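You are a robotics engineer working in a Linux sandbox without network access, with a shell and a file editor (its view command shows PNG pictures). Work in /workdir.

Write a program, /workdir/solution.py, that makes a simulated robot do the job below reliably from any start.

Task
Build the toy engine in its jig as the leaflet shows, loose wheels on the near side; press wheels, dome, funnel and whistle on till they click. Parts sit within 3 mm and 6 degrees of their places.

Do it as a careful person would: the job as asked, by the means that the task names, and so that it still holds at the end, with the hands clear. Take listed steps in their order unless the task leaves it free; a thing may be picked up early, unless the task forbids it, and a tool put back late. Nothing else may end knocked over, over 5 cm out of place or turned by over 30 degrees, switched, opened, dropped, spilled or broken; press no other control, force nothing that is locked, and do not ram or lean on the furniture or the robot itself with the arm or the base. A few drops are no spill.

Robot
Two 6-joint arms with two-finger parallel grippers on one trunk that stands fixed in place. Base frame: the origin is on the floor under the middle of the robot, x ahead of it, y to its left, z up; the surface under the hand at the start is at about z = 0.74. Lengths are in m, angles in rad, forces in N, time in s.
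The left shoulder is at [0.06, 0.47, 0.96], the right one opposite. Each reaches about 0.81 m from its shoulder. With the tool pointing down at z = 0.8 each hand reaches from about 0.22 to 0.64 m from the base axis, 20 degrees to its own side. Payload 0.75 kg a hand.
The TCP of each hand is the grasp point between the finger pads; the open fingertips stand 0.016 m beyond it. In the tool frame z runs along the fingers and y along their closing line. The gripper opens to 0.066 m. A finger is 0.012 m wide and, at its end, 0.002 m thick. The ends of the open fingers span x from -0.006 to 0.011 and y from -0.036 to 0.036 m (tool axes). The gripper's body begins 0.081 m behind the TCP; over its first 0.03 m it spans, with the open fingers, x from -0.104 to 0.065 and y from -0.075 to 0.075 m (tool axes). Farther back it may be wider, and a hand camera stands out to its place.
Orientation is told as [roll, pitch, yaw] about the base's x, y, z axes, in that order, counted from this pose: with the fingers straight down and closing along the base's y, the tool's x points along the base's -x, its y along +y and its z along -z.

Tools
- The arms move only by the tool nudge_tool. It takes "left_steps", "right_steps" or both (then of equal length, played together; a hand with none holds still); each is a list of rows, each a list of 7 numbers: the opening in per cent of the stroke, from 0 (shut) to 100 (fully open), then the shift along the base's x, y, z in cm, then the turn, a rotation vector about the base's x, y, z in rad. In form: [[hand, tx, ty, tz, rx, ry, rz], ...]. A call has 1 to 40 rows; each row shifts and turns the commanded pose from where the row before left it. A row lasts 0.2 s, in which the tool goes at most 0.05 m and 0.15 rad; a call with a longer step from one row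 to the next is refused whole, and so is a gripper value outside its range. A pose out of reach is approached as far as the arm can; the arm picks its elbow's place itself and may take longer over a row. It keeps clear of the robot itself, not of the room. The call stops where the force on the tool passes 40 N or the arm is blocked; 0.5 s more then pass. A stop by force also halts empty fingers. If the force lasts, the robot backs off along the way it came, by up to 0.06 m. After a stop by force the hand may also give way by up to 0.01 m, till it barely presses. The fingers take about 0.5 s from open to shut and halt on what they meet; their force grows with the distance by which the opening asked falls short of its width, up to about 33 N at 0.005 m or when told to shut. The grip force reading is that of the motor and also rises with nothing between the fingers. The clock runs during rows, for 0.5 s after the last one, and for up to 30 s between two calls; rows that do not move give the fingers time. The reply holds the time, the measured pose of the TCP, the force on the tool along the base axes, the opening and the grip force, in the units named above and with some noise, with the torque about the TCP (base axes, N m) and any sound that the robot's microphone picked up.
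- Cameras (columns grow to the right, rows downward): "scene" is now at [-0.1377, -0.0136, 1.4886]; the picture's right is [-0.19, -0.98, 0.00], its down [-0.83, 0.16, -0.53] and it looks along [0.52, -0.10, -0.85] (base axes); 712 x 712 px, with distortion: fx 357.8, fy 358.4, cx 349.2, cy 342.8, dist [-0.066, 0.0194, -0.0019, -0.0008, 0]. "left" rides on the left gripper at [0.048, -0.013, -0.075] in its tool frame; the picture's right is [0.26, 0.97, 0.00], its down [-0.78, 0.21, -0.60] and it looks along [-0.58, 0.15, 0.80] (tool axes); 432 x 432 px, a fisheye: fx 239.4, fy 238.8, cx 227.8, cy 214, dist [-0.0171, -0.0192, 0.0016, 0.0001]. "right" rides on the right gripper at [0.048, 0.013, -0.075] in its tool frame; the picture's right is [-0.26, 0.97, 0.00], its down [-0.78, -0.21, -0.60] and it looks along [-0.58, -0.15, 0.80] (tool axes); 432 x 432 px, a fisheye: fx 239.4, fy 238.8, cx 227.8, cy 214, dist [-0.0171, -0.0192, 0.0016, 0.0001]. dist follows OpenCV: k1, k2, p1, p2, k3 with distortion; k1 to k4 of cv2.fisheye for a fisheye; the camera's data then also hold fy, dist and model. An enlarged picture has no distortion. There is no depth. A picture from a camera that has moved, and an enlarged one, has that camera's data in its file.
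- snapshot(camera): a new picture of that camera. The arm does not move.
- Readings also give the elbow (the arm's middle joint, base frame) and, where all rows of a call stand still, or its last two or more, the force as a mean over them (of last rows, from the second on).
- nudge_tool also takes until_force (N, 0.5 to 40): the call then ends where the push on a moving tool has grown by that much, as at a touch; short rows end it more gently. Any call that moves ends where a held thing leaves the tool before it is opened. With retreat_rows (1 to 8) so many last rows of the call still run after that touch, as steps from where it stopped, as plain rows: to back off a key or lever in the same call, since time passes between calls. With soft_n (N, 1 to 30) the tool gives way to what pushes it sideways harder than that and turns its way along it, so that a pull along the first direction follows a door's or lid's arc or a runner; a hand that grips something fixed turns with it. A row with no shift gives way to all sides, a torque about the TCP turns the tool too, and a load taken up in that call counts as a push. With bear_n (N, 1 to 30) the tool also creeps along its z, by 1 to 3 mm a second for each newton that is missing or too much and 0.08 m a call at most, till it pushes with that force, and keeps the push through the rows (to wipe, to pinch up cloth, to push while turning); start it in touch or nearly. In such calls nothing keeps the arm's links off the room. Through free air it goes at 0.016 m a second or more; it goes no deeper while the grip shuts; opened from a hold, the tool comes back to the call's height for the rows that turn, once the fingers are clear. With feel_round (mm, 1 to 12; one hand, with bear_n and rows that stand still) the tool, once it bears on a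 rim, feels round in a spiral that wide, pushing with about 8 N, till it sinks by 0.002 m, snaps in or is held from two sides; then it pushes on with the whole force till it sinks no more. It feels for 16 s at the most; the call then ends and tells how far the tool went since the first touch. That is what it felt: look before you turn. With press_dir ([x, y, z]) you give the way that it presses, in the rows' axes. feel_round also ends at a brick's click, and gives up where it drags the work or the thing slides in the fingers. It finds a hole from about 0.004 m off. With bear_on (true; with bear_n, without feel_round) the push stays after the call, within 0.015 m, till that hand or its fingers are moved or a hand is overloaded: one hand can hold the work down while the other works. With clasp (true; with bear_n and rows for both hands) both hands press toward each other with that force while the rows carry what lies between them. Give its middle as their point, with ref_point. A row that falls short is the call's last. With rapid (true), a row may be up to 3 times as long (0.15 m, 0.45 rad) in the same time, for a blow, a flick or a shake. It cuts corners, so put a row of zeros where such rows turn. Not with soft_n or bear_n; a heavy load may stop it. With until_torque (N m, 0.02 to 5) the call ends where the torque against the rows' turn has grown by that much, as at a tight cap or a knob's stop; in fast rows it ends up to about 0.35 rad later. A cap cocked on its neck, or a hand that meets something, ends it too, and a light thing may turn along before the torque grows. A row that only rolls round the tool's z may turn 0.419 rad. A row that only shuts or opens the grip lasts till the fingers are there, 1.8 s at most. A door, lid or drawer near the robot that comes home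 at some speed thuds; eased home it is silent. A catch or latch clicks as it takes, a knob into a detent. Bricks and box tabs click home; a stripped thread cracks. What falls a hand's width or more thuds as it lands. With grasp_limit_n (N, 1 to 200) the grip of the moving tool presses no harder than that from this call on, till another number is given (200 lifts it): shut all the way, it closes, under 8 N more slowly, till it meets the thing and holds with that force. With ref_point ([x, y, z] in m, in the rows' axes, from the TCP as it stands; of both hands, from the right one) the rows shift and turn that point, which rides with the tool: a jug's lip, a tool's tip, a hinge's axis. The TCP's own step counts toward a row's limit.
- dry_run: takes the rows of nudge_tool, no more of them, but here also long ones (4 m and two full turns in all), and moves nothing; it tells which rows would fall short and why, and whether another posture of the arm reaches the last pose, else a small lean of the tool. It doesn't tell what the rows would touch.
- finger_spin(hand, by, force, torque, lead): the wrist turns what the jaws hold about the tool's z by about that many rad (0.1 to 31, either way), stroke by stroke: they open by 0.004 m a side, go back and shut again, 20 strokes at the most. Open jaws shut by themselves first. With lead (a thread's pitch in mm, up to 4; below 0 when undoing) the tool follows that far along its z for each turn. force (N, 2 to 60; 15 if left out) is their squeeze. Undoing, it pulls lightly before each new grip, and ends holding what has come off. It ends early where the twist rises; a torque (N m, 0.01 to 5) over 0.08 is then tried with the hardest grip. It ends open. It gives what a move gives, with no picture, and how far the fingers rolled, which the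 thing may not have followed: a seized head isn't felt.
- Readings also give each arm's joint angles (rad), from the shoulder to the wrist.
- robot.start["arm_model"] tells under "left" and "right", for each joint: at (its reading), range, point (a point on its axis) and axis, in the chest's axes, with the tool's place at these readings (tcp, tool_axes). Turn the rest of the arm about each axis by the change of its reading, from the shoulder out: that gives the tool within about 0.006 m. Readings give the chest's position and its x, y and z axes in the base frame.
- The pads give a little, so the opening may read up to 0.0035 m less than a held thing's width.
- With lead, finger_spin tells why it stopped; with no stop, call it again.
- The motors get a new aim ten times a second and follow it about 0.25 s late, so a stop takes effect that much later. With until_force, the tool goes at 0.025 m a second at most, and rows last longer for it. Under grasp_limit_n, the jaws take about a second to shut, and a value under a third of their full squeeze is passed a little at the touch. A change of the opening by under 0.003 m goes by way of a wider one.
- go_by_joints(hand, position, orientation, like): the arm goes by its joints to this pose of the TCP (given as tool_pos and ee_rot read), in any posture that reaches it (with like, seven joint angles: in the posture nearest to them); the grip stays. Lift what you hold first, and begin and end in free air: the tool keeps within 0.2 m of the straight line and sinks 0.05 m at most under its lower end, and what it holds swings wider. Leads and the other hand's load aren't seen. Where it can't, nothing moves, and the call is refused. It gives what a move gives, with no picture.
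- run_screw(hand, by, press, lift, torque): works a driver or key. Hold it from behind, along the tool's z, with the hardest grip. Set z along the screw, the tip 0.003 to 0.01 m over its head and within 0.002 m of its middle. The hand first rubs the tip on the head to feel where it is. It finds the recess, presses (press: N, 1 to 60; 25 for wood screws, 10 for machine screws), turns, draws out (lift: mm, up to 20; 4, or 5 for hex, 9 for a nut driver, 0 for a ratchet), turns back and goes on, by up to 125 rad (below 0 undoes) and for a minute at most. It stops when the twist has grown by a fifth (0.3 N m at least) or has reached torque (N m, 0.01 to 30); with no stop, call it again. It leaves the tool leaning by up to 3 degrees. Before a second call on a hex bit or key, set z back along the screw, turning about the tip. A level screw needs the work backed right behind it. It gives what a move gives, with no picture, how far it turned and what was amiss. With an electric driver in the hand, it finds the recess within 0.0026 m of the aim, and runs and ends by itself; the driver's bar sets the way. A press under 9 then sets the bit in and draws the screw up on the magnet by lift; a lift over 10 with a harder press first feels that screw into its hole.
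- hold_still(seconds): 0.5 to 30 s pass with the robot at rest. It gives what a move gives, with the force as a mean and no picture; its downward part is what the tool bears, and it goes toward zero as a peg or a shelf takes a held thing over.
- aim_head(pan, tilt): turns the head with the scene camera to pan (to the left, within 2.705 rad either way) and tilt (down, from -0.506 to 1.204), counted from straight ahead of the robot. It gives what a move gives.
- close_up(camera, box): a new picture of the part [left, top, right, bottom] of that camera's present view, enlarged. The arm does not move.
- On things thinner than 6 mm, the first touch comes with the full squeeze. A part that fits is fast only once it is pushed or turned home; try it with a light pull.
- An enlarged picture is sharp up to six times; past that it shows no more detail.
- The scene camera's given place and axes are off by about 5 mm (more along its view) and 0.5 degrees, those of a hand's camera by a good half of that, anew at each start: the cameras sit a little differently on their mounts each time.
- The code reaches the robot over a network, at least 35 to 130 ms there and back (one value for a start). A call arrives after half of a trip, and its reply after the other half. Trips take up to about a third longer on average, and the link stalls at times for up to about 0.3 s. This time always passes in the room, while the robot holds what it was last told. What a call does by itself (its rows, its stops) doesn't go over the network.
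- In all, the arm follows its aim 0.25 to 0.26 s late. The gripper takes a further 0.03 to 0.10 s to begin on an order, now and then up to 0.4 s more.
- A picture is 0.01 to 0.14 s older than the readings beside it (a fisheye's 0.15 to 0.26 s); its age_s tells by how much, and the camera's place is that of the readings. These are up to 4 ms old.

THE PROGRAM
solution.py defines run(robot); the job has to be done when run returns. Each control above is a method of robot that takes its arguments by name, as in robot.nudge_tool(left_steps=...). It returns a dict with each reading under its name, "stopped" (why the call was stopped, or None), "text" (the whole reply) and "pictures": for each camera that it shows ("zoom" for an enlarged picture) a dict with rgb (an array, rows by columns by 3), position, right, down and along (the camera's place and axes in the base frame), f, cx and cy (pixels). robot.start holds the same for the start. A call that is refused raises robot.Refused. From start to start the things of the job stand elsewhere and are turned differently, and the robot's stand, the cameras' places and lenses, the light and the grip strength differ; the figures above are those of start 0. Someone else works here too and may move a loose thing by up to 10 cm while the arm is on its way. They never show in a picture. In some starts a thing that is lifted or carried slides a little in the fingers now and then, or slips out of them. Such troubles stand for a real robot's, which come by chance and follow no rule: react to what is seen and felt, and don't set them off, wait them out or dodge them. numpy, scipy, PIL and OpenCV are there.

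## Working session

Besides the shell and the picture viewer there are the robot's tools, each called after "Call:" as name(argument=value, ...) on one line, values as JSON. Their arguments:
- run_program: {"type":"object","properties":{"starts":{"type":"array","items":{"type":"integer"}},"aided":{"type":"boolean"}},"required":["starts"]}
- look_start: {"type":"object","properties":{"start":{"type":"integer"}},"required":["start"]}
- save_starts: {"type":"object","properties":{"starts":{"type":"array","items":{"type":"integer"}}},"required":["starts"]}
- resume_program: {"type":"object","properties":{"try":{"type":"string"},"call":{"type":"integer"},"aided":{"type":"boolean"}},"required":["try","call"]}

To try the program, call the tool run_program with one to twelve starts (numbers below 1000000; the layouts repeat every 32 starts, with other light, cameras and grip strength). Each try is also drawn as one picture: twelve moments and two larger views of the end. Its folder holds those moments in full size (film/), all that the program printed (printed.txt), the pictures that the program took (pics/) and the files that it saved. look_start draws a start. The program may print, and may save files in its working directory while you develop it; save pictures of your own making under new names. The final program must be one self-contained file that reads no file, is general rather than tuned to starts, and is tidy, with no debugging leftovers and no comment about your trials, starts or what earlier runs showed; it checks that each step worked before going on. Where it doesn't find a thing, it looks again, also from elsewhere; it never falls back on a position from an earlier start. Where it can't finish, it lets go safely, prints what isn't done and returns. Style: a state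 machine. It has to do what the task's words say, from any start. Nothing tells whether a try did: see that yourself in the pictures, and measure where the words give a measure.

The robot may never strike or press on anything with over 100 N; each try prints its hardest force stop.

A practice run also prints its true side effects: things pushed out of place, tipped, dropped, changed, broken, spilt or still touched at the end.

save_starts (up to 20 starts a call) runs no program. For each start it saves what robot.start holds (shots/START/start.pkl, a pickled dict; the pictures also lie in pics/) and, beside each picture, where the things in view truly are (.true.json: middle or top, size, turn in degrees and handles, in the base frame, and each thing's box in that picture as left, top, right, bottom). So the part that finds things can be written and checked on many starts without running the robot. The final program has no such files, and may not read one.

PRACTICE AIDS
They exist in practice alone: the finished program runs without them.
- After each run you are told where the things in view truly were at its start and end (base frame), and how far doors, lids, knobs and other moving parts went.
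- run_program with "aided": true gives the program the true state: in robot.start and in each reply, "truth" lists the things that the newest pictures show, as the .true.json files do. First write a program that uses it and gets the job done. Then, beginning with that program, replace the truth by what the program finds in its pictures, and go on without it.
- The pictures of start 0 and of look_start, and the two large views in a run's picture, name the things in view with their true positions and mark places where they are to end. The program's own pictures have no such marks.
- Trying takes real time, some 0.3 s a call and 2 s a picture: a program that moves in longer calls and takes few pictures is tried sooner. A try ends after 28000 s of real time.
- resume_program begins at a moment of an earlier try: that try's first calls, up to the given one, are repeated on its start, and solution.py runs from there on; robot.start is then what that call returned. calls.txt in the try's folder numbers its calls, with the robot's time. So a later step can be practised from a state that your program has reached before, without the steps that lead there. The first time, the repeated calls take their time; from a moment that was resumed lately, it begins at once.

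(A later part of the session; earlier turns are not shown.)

View /workdir/runs/002_start0/film.png

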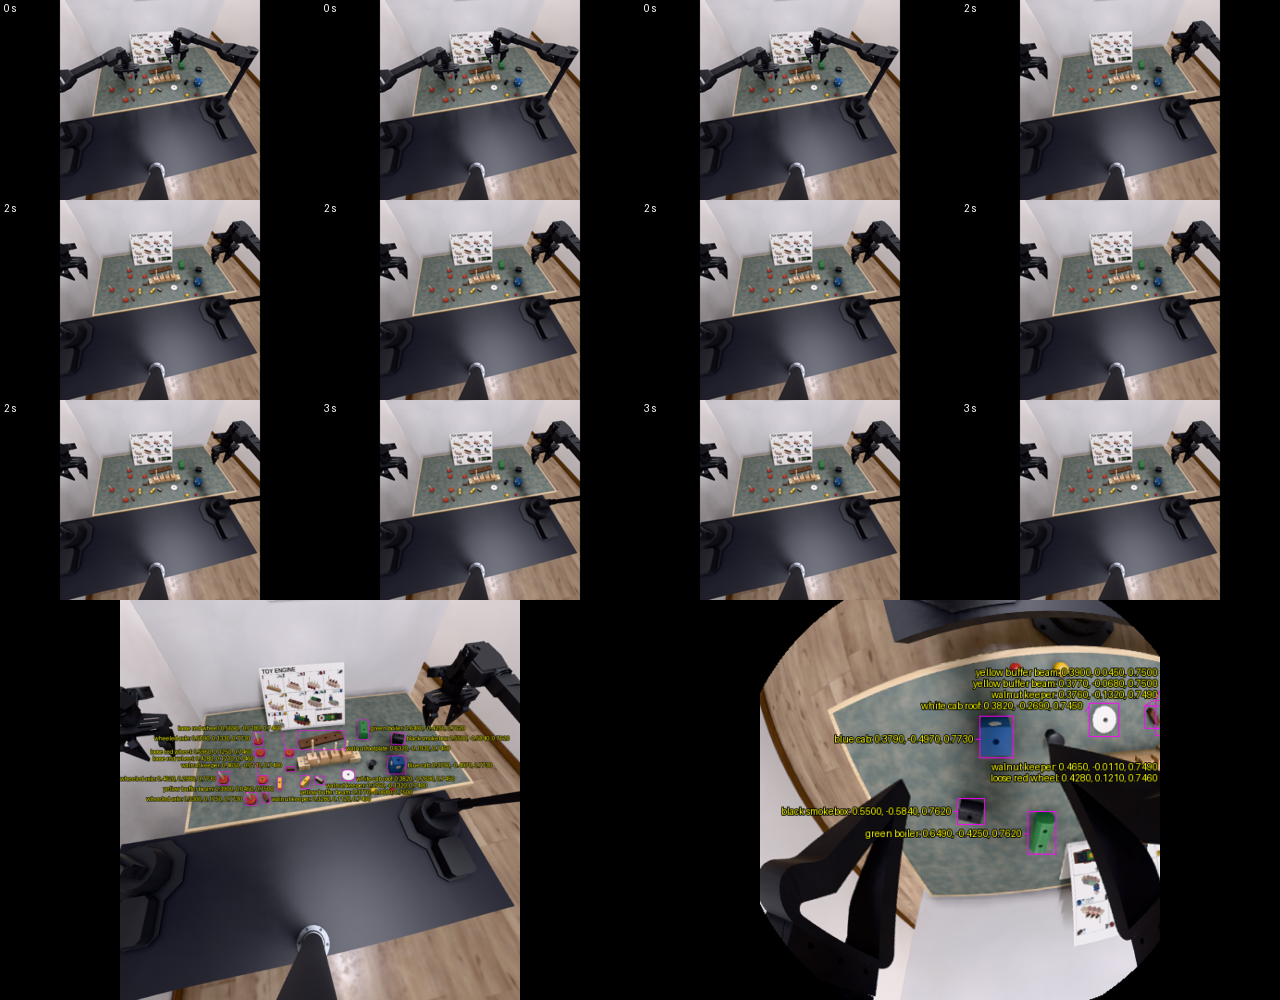

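View /workdir/runs/002_start0/pics/003_zoom.png

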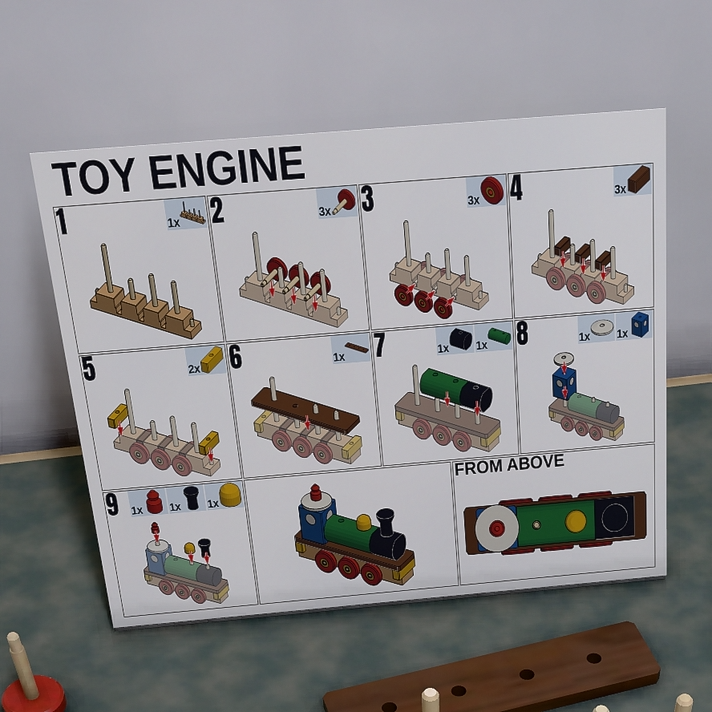

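View /workdir/runs/002_start0/pics/004_zoom.png

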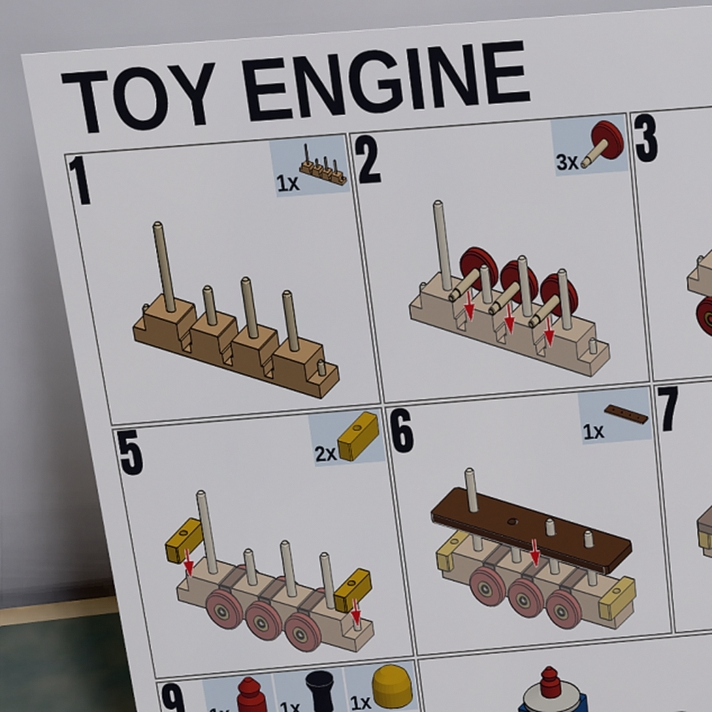

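View /workdir/runs/002_start0/pics/005_zoom.png

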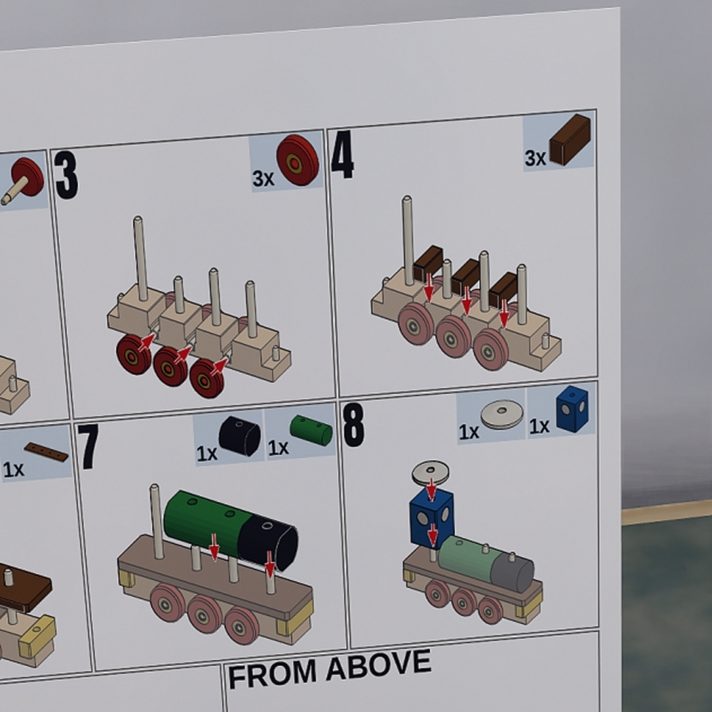

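View /workdir/runs/002_start0/pics/006_zoom.png

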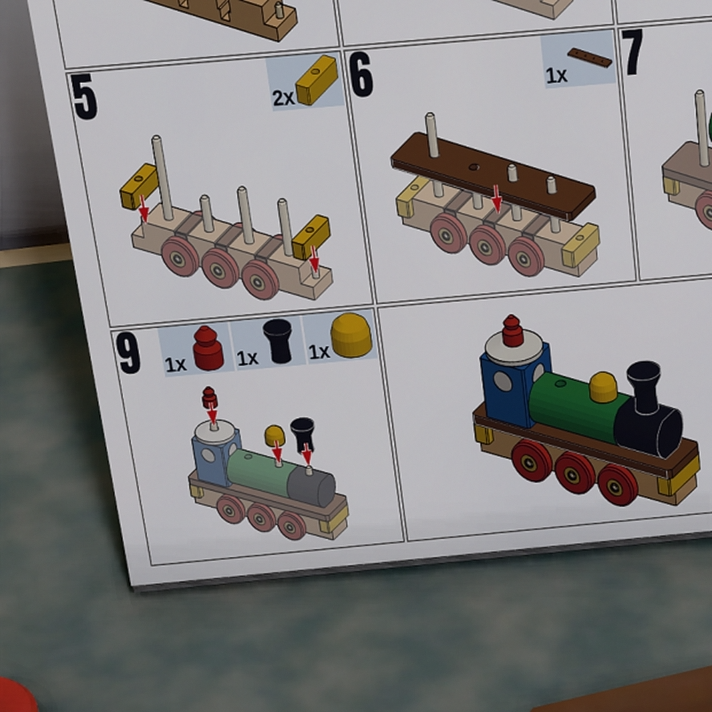

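View /workdir/runs/002_start0/pics/007_zoom.png

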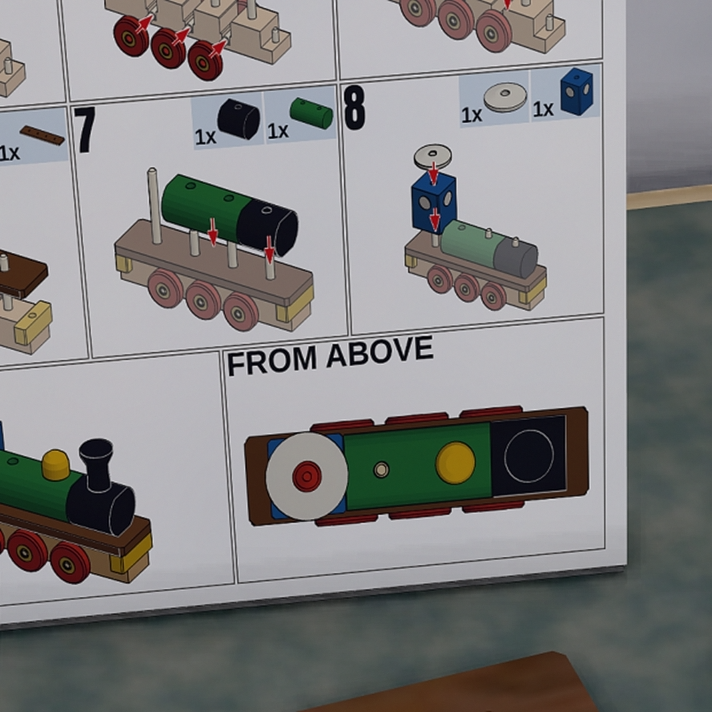

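View /workdir/runs/002_start0/pics/008_zoom.png

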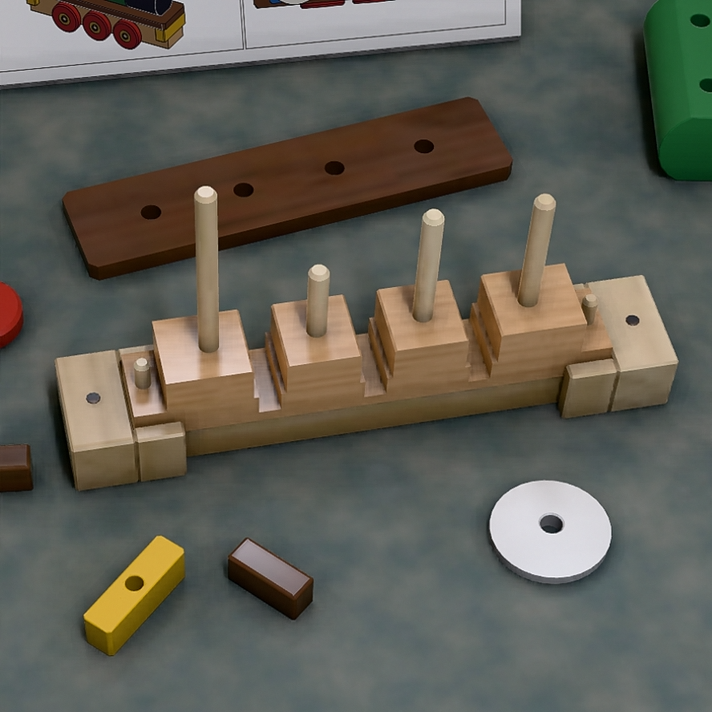

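```bash
cd /workdir && mkdir -p tmp && python3 -c "
from PIL import Image
W=Image.new('RGB',(4*480,4*270))
for i in range(16):
    im=Image.open(f'shots/{i}/pics/000_scene.png').crop((110,110,590,380))
    W.paste(im,((i%4)*480,(i//4)*270))
W.save('tmp/m.png')
"
python3 - <<'EOF'
import json,pickle
import numpy as np
for i in range(16):
    s=pickle.load(open(f'/workdir/shots/{i}/start.pkl','rb'))
    th={}
    for c in ('scene','left','right'):
        for t in json.load(open(f'/workdir/shots/{i}/pics/000_{c}.true.json'))['things']:
            th[(t['name'],tuple(t['centre']))]=t
    print(i, s['head pan, tilt'], s['left_tool_pos'], s['right_tool_pos'], s['chest position'], np.round(s['pictures']['scene']['position'],3), s['pictures']['scene']['f'], s['pictures']['left']['f'])
    print('   ', '; '.join(f"{t['name'].split()[-1]} {t['centre'][0]:.2f},{t['centre'][1]:.2f} {t['yaw']:.0f}" for k,t in sorted(th.items())))
    print('   ', set((t['name'].split()[-1],tuple(t['size']),t['foot_top_z'][0]) for t in th.values()) if i<4 else set(t['foot_top_z'][0] for t in th.values()))
EOF
```

```text
0 [-0.194, 1.016] [0.3426, 0.0831, 0.9853] [0.4084, -0.2514, 1.02] [0.0, 0.0001, 0.96] [-0.138 -0.014  1.489] 357.8 239.4
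    smokebox 0.55,-0.58 65; cab 0.38,-0.50 81; boiler 0.65,-0.42 168; wheel 0.43,0.12 128; wheel 0.57,-0.02 91; wheel 0.60,0.12 -84; footplate 0.63,-0.19 -82; keeper 0.33,0.11 113; keeper 0.38,-0.13 131; keeper 0.47,-0.01 -7; axle 0.33,0.17 126; axle 0.46,0.30 -92; axle 0.68,0.13 136; roof 0.38,-0.27 114; beam 0.38,-0.07 43; beam 0.39,0.04 83
    {('wheel', (0.044, 0.042, 0.012), 0.74), ('boiler', (0.102, 0.05, 0.044), 0.74), ('smokebox', (0.052, 0.05, 0.044), 0.74), ('roof', (0.058, 0.055, 0.01), 0.74), ('keeper', (0.015, 0.04, 0.019), 0.74), ('beam', (0.016, 0.058, 0.02), 0.74), ('footplate', (0.24, 0.058, 0.01), 0.74), ('cab', (0.052, 0.052, 0.066), 0.74), ('axle', (0.044, 0.044, 0.066), 0.74)}
1 [0.028, 1.021] [0.3363, 0.1068, 0.986] [0.307, -0.1752, 1.0683] [0.0001, 0.0002, 0.96] [-0.137  0.002  1.488] 410.6 239.4
    smokebox 0.43,-0.43 47; cab 0.47,-0.22 -142; boiler 0.63,-0.23 77; wheel 0.52,0.30 -105; wheel 0.63,0.34 -63; wheel 0.65,0.08 140; footplate 0.42,-0.05 -96; keeper 0.44,0.43 -87; keeper 0.53,0.46 -53; keeper 0.58,0.23 -10; axle 0.42,0.12 -171; axle 0.45,0.51 -6; axle 0.62,-0.07 66; roof 0.73,-0.43 -164; beam 0.44,0.28 -49; beam 0.59,0.05 180
    {('wheel', (0.044, 0.042, 0.012), 0.74), ('boiler', (0.102, 0.05, 0.044), 0.74), ('smokebox', (0.052, 0.05, 0.044), 0.74), ('roof', (0.058, 0.055, 0.01), 0.74), ('keeper', (0.015, 0.04, 0.019), 0.74), ('beam', (0.016, 0.058, 0.02), 0.74), ('footplate', (0.24, 0.058, 0.01), 0.74), ('cab', (0.052, 0.052, 0.066), 0.74), ('axle', (0.044, 0.044, 0.066), 0.74)}
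2 [-0.007, 0.874] [0.3756, 0.1809, 0.9859] [0.3265, -0.1327, 0.986] [0.0001, -0.0, 0.9599] [-0.128 -0.     1.499] 329.9 239.4
    smokebox 0.43,-0.34 95; cab 0.29,-0.40 4; boiler 0.52,-0.06 -2; wheel 0.33,0.45 -172; wheel 0.36,0.34 138; wheel 0.63,0.31 -55; footplate 0.35,-0.03 87; keeper 0.24,0.28 -30; keeper 0.35,0.17 2; keeper 0.49,0.02 -24; axle 0.24,0.13 111; axle 0.46,0.40 84; axle 0.61,0.42 151; roof 0.56,-0.37 -17; beam 0.44,0.50 -76; beam 0.51,0.13 -133
    {('wheel', (0.044, 0.042, 0.012), 0.74), ('boiler', (0.102, 0.05, 0.044), 0.74), ('smokebox', (0.052, 0.05, 0.044), 0.74), ('roof', (0.058, 0.055, 0.01), 0.74), ('keeper', (0.015, 0.04, 0.019), 0.74), ('beam', (0.016, 0.058, 0.02), 0.74), ('footplate', (0.24, 0.058, 0.01), 0.74), ('cab', (0.052, 0.052, 0.066), 0.74), ('axle', (0.044, 0.044, 0.066), 0.74)}
3 [-0.15, 0.895] [0.3358, 0.1096, 1.0426] [0.3712, -0.1904, 1.0175] [0.0001, 0.0001, 0.9602] [-0.13  -0.012  1.498] 368.9 239.4
    smokebox 0.35,-0.24 165; cab 0.72,-0.32 -34; boiler 0.39,-0.52 146; wheel 0.51,0.42 174; wheel 0.52,0.25 102; wheel 0.60,0.17 -96; footplate 0.39,0.07 -85; keeper 0.40,0.24 -92; keeper 0.45,0.28 84; keeper 0.52,0.34 54; axle 0.47,-0.06 -92; axle 0.66,0.06 164; axle 0.72,0.32 26; roof 0.46,-0.29 137; beam 0.40,-0.15 -74; beam 0.61,-0.05 -98
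    {('wheel', (0.044, 0.042, 0.012), 0.74), ('boiler', (0.102, 0.05, 0.044), 0.74), ('smokebox', (0.052, 0.05, 0.044), 0.74), ('roof', (0.058, 0.055, 0.01), 0.74), ('keeper', (0.015, 0.04, 0.019), 0.74), ('beam', (0.016, 0.058, 0.02), 0.74), ('footplate', (0.24, 0.058, 0.01), 0.74), ('cab', (0.052, 0.052, 0.066), 0.74), ('axle', (0.044, 0.044, 0.066), 0.74)}
4 [-0.188, 0.888] [0.2849, 0.0439, 1.0548] [0.3901, -0.347, 1.0863] [-0.0001, -0.0, 0.96] [-0.13  -0.015  1.498] 385.5 239.4
    smokebox 0.24,-0.59 157; cab 0.58,-0.18 -75; boiler 0.67,-0.41 -119; wheel 0.33,0.11 -104; wheel 0.51,0.12 81; wheel 0.58,0.09 -13; footplate 0.32,-0.09 -95; keeper 0.27,-0.26 47; keeper 0.40,0.06 -20; keeper 0.55,-0.02 -146; axle 0.25,0.16 136; axle 0.42,0.34 151; axle 0.46,0.25 -13; roof 0.49,-0.50 30; beam 0.24,0.07 -17; beam 0.59,-0.12 84
    {0.74}
5 [0.183, 0.937] [0.3886, 0.2806, 1.0742] [0.344, -0.0746, 0.9848] [0.0001, 0.0001, 0.96] [-0.133  0.014  1.494] 309.6 239.4
    smokebox 0.31,-0.25 -66; cab 0.43,-0.33 -97; boiler 0.58,-0.10 -90; wheel 0.26,0.49 179; wheel 0.40,0.36 59; wheel 0.42,0.28 -44; footplate 0.34,0.07 -83; keeper 0.25,0.16 -153; keeper 0.35,0.29 25; keeper 0.60,0.20 84; axle 0.23,0.30 -97; axle 0.28,0.41 -28; axle 0.50,0.18 42; roof 0.56,0.08 39; beam 0.26,0.10 -30; beam 0.59,0.28 6
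    {0.74}
6 [0.019, 0.867] [0.32, 0.149, 1.0438] [0.3092, -0.1708, 1.0594] [0.0001, -0.0, 0.96] [-0.127  0.002  1.5  ] 342.3 239.4
    smokebox 0.41,-0.45 -114; cab 0.57,-0.37 -25; boiler 0.65,-0.03 -85; wheel 0.35,0.31 -122; wheel 0.49,0.35 29; wheel 0.58,0.28 -18; footplate 0.36,-0.05 96; keeper 0.39,0.21 -30; keeper 0.61,0.45 61; keeper 0.69,0.18 32; axle 0.30,0.24 -76; axle 0.33,0.14 20; axle 0.58,0.13 -52; roof 0.62,-0.23 37; beam 0.32,0.41 131; beam 0.56,-0.01 177
    {0.74}
7 [0.157, 0.812] [0.3497, 0.2291, 1.0618] [0.3444, -0.0716, 1.0276] [-0.0, 0.0002, 0.96] [-0.126  0.013  1.504] 318.4 239.4
    smokebox 0.59,-0.15 48; cab 0.33,-0.38 179; boiler 0.61,0.12 127; wheel 0.40,0.27 -57; wheel 0.42,0.36 92; wheel 0.51,0.44 15; footplate 0.30,0.01 -94; keeper 0.56,0.32 -35; keeper 0.57,0.38 115; keeper 0.62,0.32 -14; axle 0.31,0.38 -77; axle 0.55,0.22 -31; axle 0.71,0.39 23; roof 0.60,-0.34 136; beam 0.29,0.58 -118; beam 0.39,0.17 -170
    {0.74}
8 [-0.154, 0.85] [0.3698, 0.1944, 1.0206] [0.3711, -0.1895, 1.0172] [-0.0001, -0.0, 0.9599] [-0.127 -0.012  1.501] 337.5 239.4
    smokebox 0.49,-0.51 109; cab 0.32,-0.39 43; boiler 0.55,-0.26 -102; wheel 0.36,0.29 -33; wheel 0.57,0.01 -154; wheel 0.58,0.27 -10; footplate 0.31,-0.09 -103; keeper 0.23,0.18 56; keeper 0.35,0.09 30; keeper 0.52,0.16 174; axle 0.25,0.27 -94; axle 0.40,0.19 144; axle 0.54,0.36 130; roof 0.36,-0.28 152; beam 0.58,0.09 -24; dome 0.44,-0.25 57
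    {0.74}
9 [-0.047, 0.974] [0.3479, 0.0506, 0.9847] [0.3849, -0.3337, 1.0153] [0.0001, -0.0002, 0.9599] [-0.134 -0.004  1.492] 398.4 239.4
    smokebox 0.25,-0.37 -126; cab 0.49,-0.45 51; boiler 0.57,-0.32 9; wheel 0.30,0.11 -118; wheel 0.34,0.30 137; wheel 0.49,0.08 -79; footplate 0.28,-0.14 -91; keeper 0.23,0.09 104; keeper 0.45,0.18 105; keeper 0.50,0.24 -51; axle 0.27,0.29 -165; axle 0.45,0.40 13; axle 0.50,-0.07 104; roof 0.35,-0.32 -87; beam 0.29,0.20 -139; beam 0.35,0.42 75
    {0.74}
10 [-0.093, 0.806] [0.3481, 0.0526, 1.0364] [0.3694, -0.3448, 1.0448] [0.0, 0.0, 0.96] [-0.124 -0.008  1.505] 404.9 239.4
    smokebox 0.62,-0.39 -146; cab 0.51,-0.56 -6; boiler 0.65,-0.11 -66; wheel 0.38,0.16 101; wheel 0.44,0.24 18; wheel 0.55,0.22 39; footplate 0.33,-0.16 51; keeper 0.28,-0.01 77; keeper 0.52,0.29 -32; keeper 0.57,0.07 -42; axle 0.32,0.24 -114; axle 0.47,0.16 66; axle 0.60,0.32 -143; roof 0.53,-0.48 -163; beam 0.32,0.14 -25; beam 0.62,-0.00 -32
    {0.74}
11 [0.175, 0.857] [0.3017, 0.1837, 1.0925] [0.3409, -0.0892, 0.9852] [0.0001, 0.0, 0.96] [-0.128  0.014  1.501] 395.4 239.4
    smokebox 0.58,-0.33 72; cab 0.59,-0.05 -7; boiler 0.62,-0.17 119; wheel 0.31,0.51 5; wheel 0.40,0.27 -104; wheel 0.49,0.30 -89; footplate 0.27,-0.01 -87; keeper 0.41,0.36 -76; keeper 0.48,0.22 180; keeper 0.57,0.37 158; axle 0.32,0.27 99; axle 0.51,0.43 5; axle 0.57,0.15 -45; roof 0.52,-0.16 1; beam 0.28,0.16 108; beam 0.31,0.37 -167
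    {0.74}
12 [0.068, 1.014] [0.3313, 0.1225, 1.0487] [0.263, -0.1197, 1.0853] [0.0001, 0.0, 0.9599] [-0.136  0.005  1.489] 335.0 239.4
    smokebox 0.33,-0.19 10; cab 0.56,-0.35 -122; boiler 0.61,-0.15 91; wheel 0.29,0.22 -70; wheel 0.36,0.19 86; wheel 0.37,0.27 -30; footplate 0.35,-0.02 -90; keeper 0.27,0.15 58; keeper 0.50,0.41 -71; keeper 0.56,0.10 -98; axle 0.34,0.42 74; axle 0.45,0.20 -106; axle 0.62,0.17 -80; roof 0.31,-0.30 -129; beam 0.41,0.13 9; beam 0.55,0.27 -63
    {0.74}
13 [-0.141, 0.997] [0.2808, 0.0665, 1.0639] [0.259, -0.1281, 1.0896] [-0.0001, 0.0002, 0.9599] [-0.131 -0.011  1.482] 337.0 239.4
    smokebox 0.33,-0.36 -68; cab 0.46,-0.37 -129; boiler 0.50,-0.28 -173; wheel 0.31,0.13 -58; wheel 0.43,0.15 2; wheel 0.46,0.39 88; footplate 0.29,-0.12 112; keeper 0.23,0.25 -87; keeper 0.40,0.28 -31; keeper 0.53,-0.01 97; axle 0.50,0.30 138; axle 0.52,0.09 59; axle 0.61,0.16 -73; roof 0.58,-0.10 117; beam 0.23,0.13 -135; beam 0.30,0.06 52
    {0.74}
14 [-0.199, 0.888] [0.3495, 0.0419, 1.0093] [0.3835, -0.3353, 1.0323] [0.0001, 0.0, 0.9601] [-0.13  -0.016  1.498] 392.6 239.4
    smokebox 0.48,-0.47 -126; cab 0.36,-0.54 -62; boiler 0.58,-0.30 128; wheel 0.41,0.14 -142; wheel 0.43,0.26 -177; wheel 0.58,-0.05 68; footplate 0.35,-0.23 141; keeper 0.29,0.07 -120; keeper 0.39,0.01 -29; keeper 0.50,0.09 39; axle 0.31,0.26 -109; axle 0.57,0.23 -128; axle 0.66,0.24 55; roof 0.26,-0.41 127; beam 0.32,0.17 -150; beam 0.56,-0.16 6
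    {0.74}
15 [-0.005, 1.033] [0.3708, 0.1909, 1.031] [0.3376, -0.0987, 0.9854] [0.0001, 0.0001, 0.96] [-0.138 -0.     1.488] 304.1 239.4
    smokebox 0.40,-0.15 -87; cab 0.56,-0.04 74; boiler 0.49,-0.33 -89; wheel 0.29,0.39 -101; wheel 0.43,0.30 -110; wheel 0.45,0.22 63; footplate 0.35,0.06 -118; keeper 0.36,0.23 -122; keeper 0.52,0.30 48; keeper 0.60,0.30 -66; axle 0.35,0.31 142; axle 0.59,0.16 -41; axle 0.59,0.08 -81; roof 0.27,-0.21 -147; beam 0.50,0.43 156; beam 0.64,0.36 140
    {0.74}
```

View /workdir/tmp/m.png

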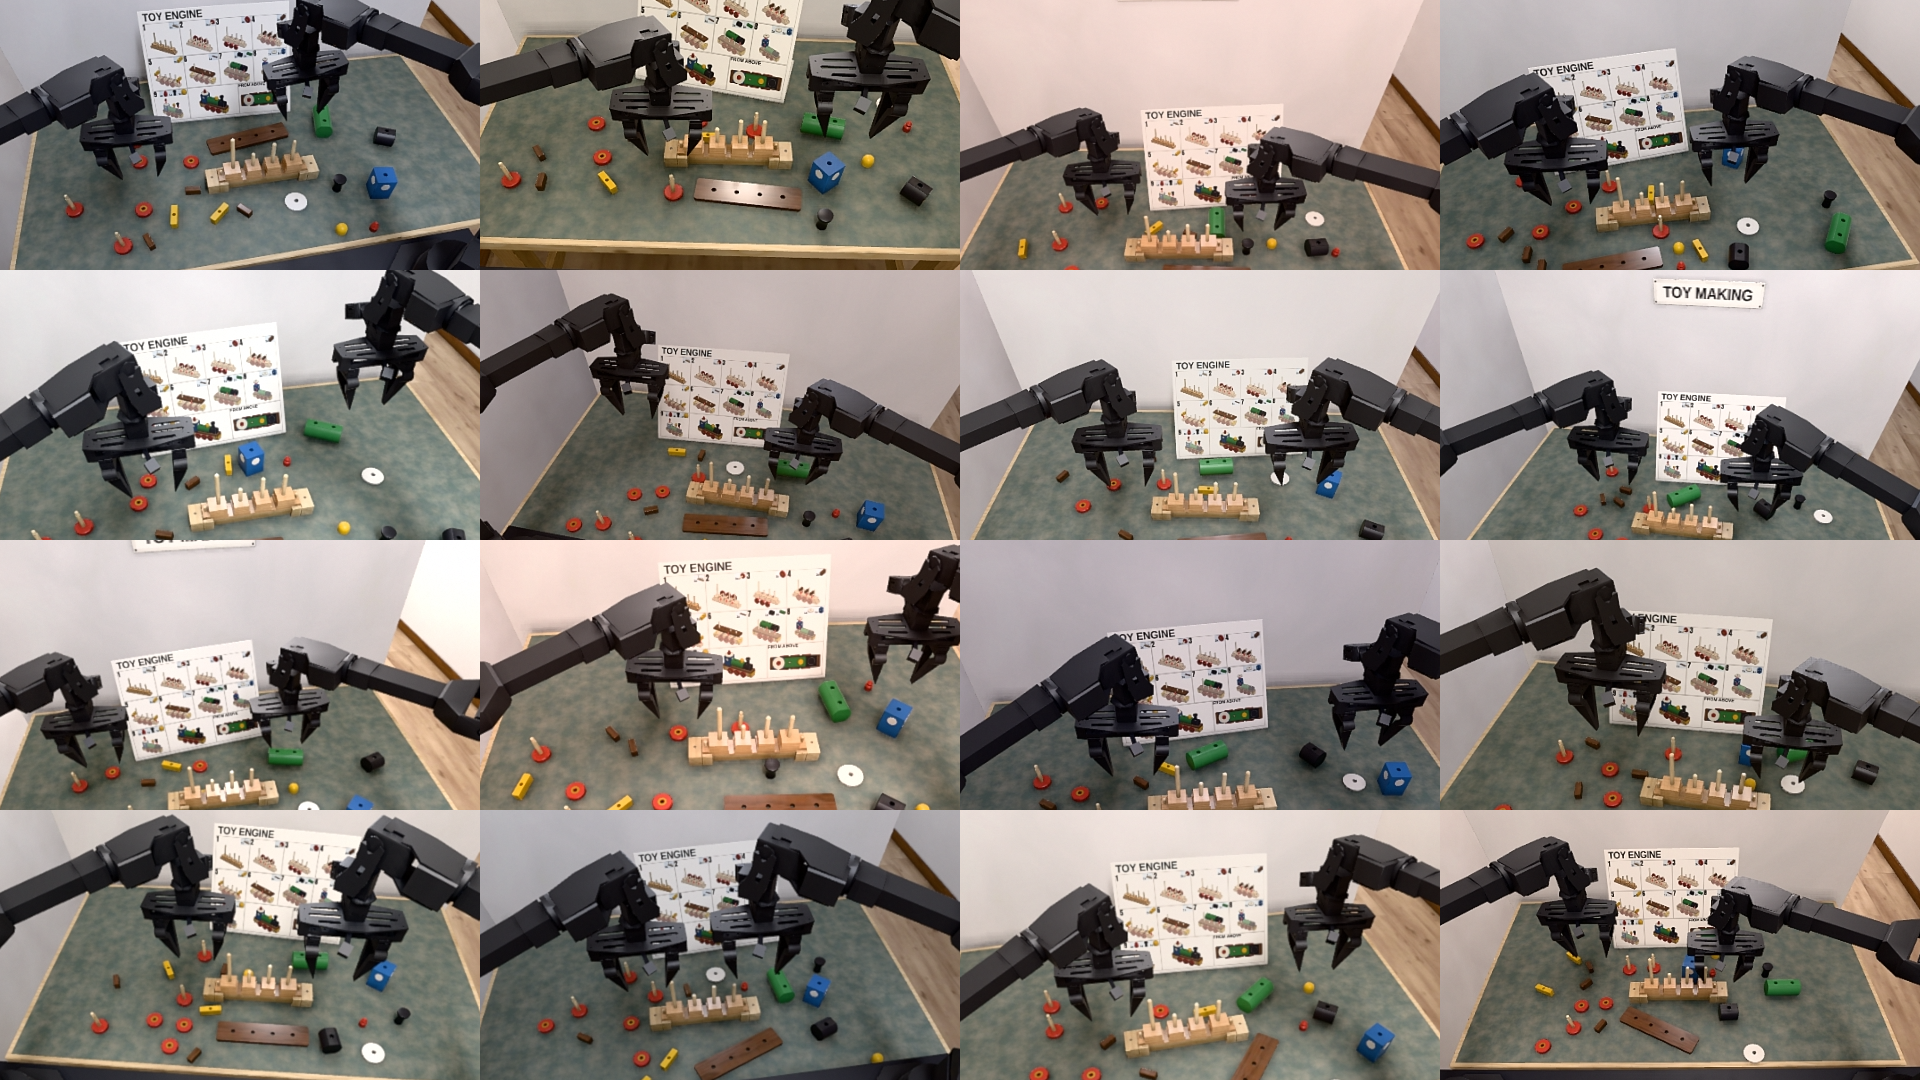

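Call:
look_start(start=1)

```text
clock: 0.0
left_tool_pos: [0.3363, 0.1068, 0.986]
left_ee_rot: [0.012, 0.009, -0.003]
left_force: [0.5, -0.4, -0.1]
left_ft_torque: [0.02, 0.04, 0.0]
left_finger_gap: 0.0661
left_gripper_force: 0.0
left_joint angles: [0.92, 0.36, 0.0, 1.326, 0.0, 1.471, 0.916]
left_elbow: [0.1564, 0.3398, 1.2193]
right_tool_pos: [0.307, -0.1752, 1.0683]
right_ee_rot: [-0.009, 0.009, 0.003]
right_force: [1.1, 0.4, 0.2]
right_ft_torque: [0.0, 0.07, -0.02]
right_finger_gap: 0.0658
right_gripper_force: 0.0
right_joint angles: [0.873, 0.094, 0.0, 1.428, 0.002, 1.634, 0.867]
right_elbow: [0.1154, -0.4008, 1.2514]
chest position: [0.0001, 0.0002, 0.96]
chest axes: [[1.0, -0.0002, 0.0], [0.0002, 1.0, 0.0], [0.0, 0.0, 1.0]]
head pan, tilt: [0.028, 1.021]
pictures: runs/003_start1/pics/000_scene.png, runs/003_start1/pics/000_right.png, runs/003_start1/pics/000_left.png
```

```bash
cd /workdir && grep -h -o '{"name": "[a-z ]*\(dome\|funnel\|whistle\|jig\|chassis\)[^}]*}' shots/*/pics/*.true.json | head -20; grep -h -o '"name": "[a-z ]*"' shots/*/pics/*.true.json | sort | uniq -c
```

```text
{"name": "yellow dome", "centre": [0.439, -0.254, 0.752], "size": [0.028, 0.027, 0.024], "yaw": 57.0, "tilt": 0, "foot_top_z": [0.74, 0.764], "box": [1, 105, 18, 127]}
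{"name": "yellow dome", "centre": [0.439, -0.254, 0.752], "size": [0.028, 0.027, 0.024], "yaw": 57.0, "tilt": 0, "foot_top_z": [0.74, 0.764], "box": [193, 132, 212, 152]}
{"name": "yellow dome", "centre": [0.439, -0.254, 0.752], "size": [0.028, 0.027, 0.024], "yaw": 57.0, "tilt": 0, "foot_top_z": [0.74, 0.764], "box": [398, 354, 408, 364]}
     48 "name": "black smokebox"
     48 "name": "blue cab"
     48 "name": "green boiler"
    144 "name": "loose red wheel"
     48 "name": "walnut footplate"
    144 "name": "walnut keeper"
    144 "name": "wheeled axle"
     48 "name": "white cab roof"
     93 "name": "yellow buffer beam"
      3 "name": "yellow dome"
```

View /workdir/runs/003_start1/pics/000_scene.png

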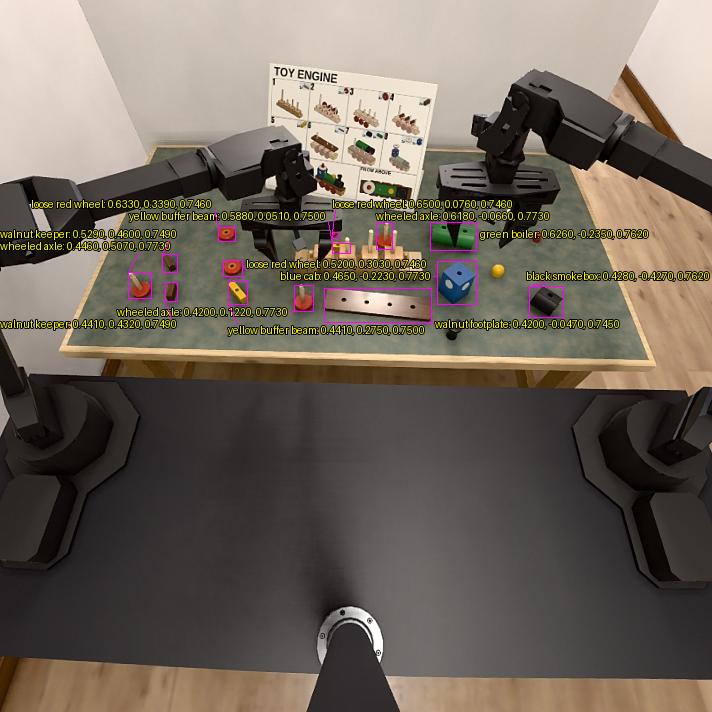

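```bash
cd /workdir && python3 -c "
from PIL import Image
W=Image.new('RGB',(4*432,2*432))
for i in range(4):
    for j,c in enumerate(('left','right')):
        W.paste(Image.open(f'shots/{i}/pics/000_{c}.png'),(i*432,j*432))
W.save('tmp/m.png')
"; python3 - <<'EOF'
import pickle,numpy as np
for i in range(6):
    s=pickle.load(open(f'/workdir/shots/{i}/start.pkl','rb'))
    print(i,{k:v for k,v in s['pictures']['left'].items() if k in('f','cx','cy','fy','dist')},{k:v for k,v in s['pictures']['right'].items() if k in('f','cx','cy','fy','dist')},{k:v for k,v in s['pictures']['scene'].items() if k in('f','cx','cy','fy','dist')})
EOF
```

```text
0 {'f': 239.4, 'cx': 227.8, 'cy': 214.0, 'fy': 238.8, 'dist': array([-0.0171, -0.0192,  0.0016,  0.0001])} {'f': 239.4, 'cx': 227.8, 'cy': 214.0, 'fy': 238.8, 'dist': array([-0.0171, -0.0192,  0.0016,  0.0001])} {'f': 357.8, 'cx': 349.2, 'cy': 342.8, 'fy': 358.4, 'dist': array([-0.066 ,  0.0194, -0.0019, -0.0008,  0.    ])}
1 {'f': 239.4, 'cx': 227.8, 'cy': 214.0, 'fy': 238.8, 'dist': array([-0.0171, -0.0192,  0.0016,  0.0001])} {'f': 239.4, 'cx': 227.8, 'cy': 214.0, 'fy': 238.8, 'dist': array([-0.0171, -0.0192,  0.0016,  0.0001])} {'f': 410.6, 'cx': 349.2, 'cy': 342.8, 'fy': 411.3, 'dist': array([-0.066 ,  0.0194, -0.0019, -0.0008,  0.    ])}
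2 {'f': 239.4, 'cx': 227.8, 'cy': 214.0, 'fy': 238.8, 'dist': array([-0.0171, -0.0192,  0.0016,  0.0001])} {'f': 239.4, 'cx': 227.8, 'cy': 214.0, 'fy': 238.8, 'dist': array([-0.0171, -0.0192,  0.0016,  0.0001])} {'f': 329.9, 'cx': 349.2, 'cy': 342.8, 'fy': 330.4, 'dist': array([-0.066 ,  0.0194, -0.0019, -0.0008,  0.    ])}
3 {'f': 239.4, 'cx': 227.8, 'cy': 214.0, 'fy': 238.8, 'dist': array([-0.0171, -0.0192,  0.0016,  0.0001])} {'f': 239.4, 'cx': 227.8, 'cy': 214.0, 'fy': 238.8, 'dist': array([-0.0171, -0.0192,  0.0016,  0.0001])} {'f': 368.9, 'cx': 349.2, 'cy': 342.8, 'fy': 369.5, 'dist': array([-0.066 ,  0.0194, -0.0019, -0.0008,  0.    ])}
4 {'f': 239.4, 'cx': 227.8, 'cy': 214.0, 'fy': 238.8, 'dist': array([-0.0171, -0.0192,  0.0016,  0.0001])} {'f': 239.4, 'cx': 227.8, 'cy': 214.0, 'fy': 238.8, 'dist': array([-0.0171, -0.0192,  0.0016,  0.0001])} {'f': 385.5, 'cx': 349.2, 'cy': 342.8, 'fy': 386.1, 'dist': array([-0.066 ,  0.0194, -0.0019, -0.0008,  0.    ])}
5 {'f': 239.4, 'cx': 227.8, 'cy': 214.0, 'fy': 238.8, 'dist': array([-0.0171, -0.0192,  0.0016,  0.0001])} {'f': 239.4, 'cx': 227.8, 'cy': 214.0, 'fy': 238.8, 'dist': array([-0.0171, -0.0192,  0.0016,  0.0001])} {'f': 309.6, 'cx': 349.2, 'cy': 342.8, 'fy': 310.1, 'dist': array([-0.066 ,  0.0194, -0.0019, -0.0008,  0.    ])}
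```

View /workdir/tmp/m.png

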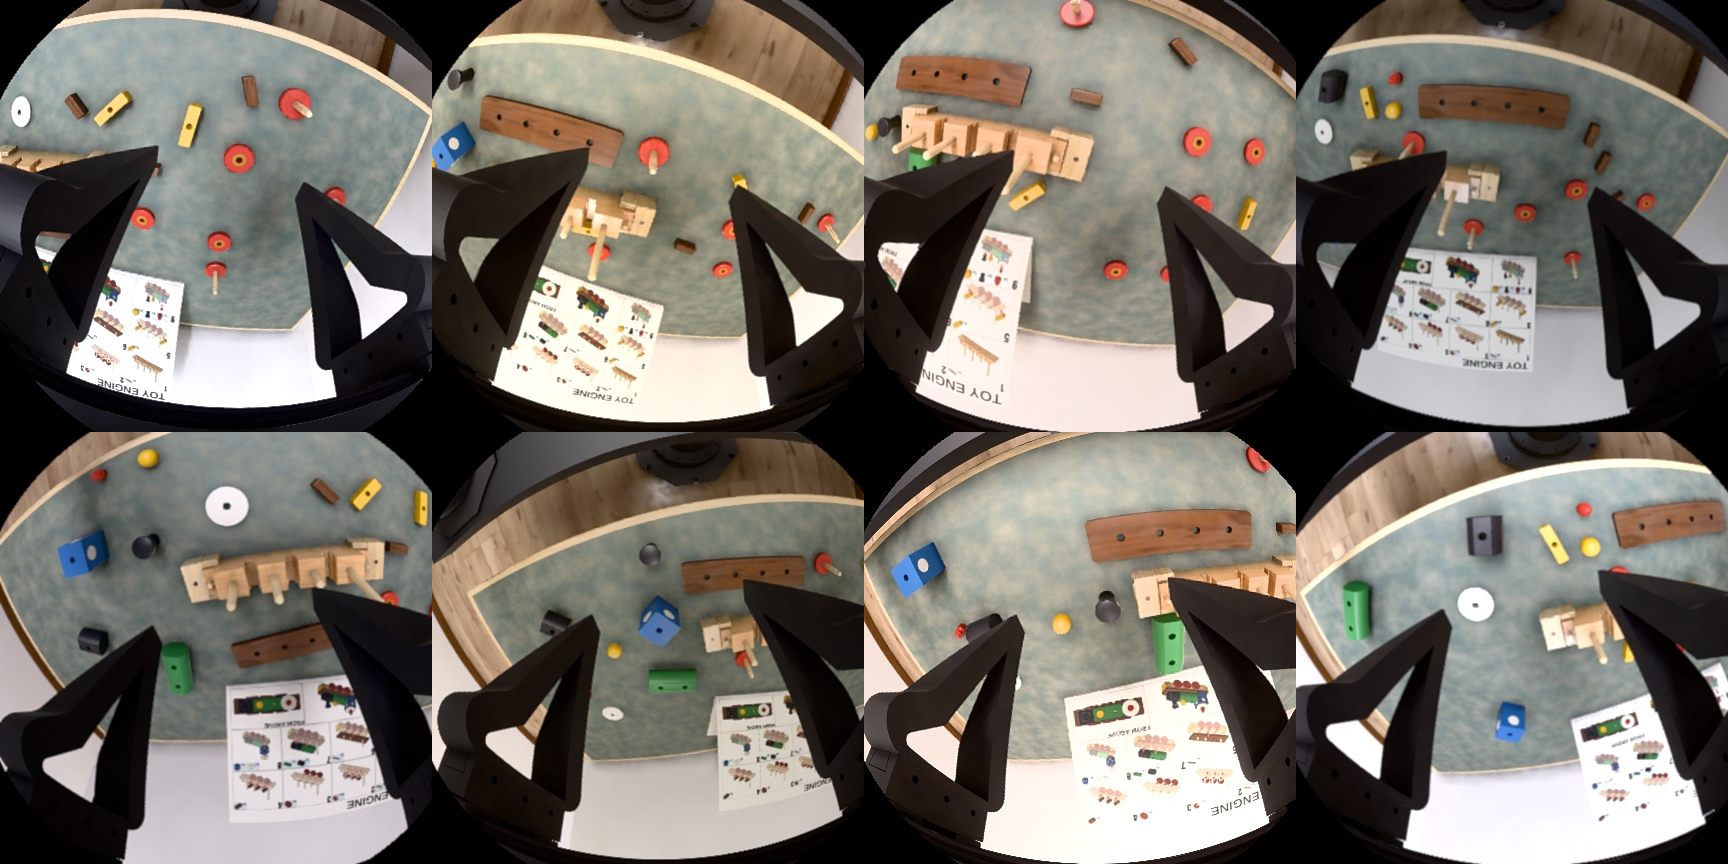

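```bash
cd /workdir && cat > tmp/jigpos.py <<'EOF'
import pickle,json,numpy as np,cv2
from PIL import Image
def proj(p,P):
    d=P-np.array(p['position']); x=d@p['right']; y=d@p['down']; z=d@p['along']
    a,b=x/z,y/z; k1,k2,p1,p2,k3=p['dist']; r2=a*a+b*b; s=1+k1*r2+k2*r2*r2
    return np.stack([p['f']*(a*s+2*p1*a*b+p2*(r2+2*a*a))+p['cx'],p['fy']*(b*s+p1*(r2+2*b*b)+2*p2*a*b)+p['cy']],-1)
W=Image.new('RGB',(4*480,4*260))
for i in range(16):
    s=pickle.load(open(f'shots/{i}/start.pkl','rb')); p=s['pictures']['scene']
    ys=0.72-np.arange(480)*0.003; xs=0.88-np.arange(260)*0.003
    X,Y=np.meshgrid(xs,ys,indexing='ij'); P=np.stack([X,Y,X*0+0.76],-1)
    uv=proj(p,P).astype(np.float32)
    im=cv2.remap(p['rgb'],uv[...,0],uv[...,1],cv2.INTER_LINEAR)
    for sy in (0.47,-0.47):
        for r,c in ((0.6,(0,255,0)),(0.7,(255,255,0)),(0.78,(255,0,0))):
            cv2.circle(im,(int((0.72-sy)/.003),int((0.88-0.06)/.003)),int(r/.003),c,1)
    cv2.putText(im,str(i),(5,20),0,0.7,(255,0,255),2)
    W.paste(Image.fromarray(im),((i%4)*480,(i//4)*260))
W.save('tmp/m.png')
EOF
python3 tmp/jigpos.py
```

```text
(no output)
```

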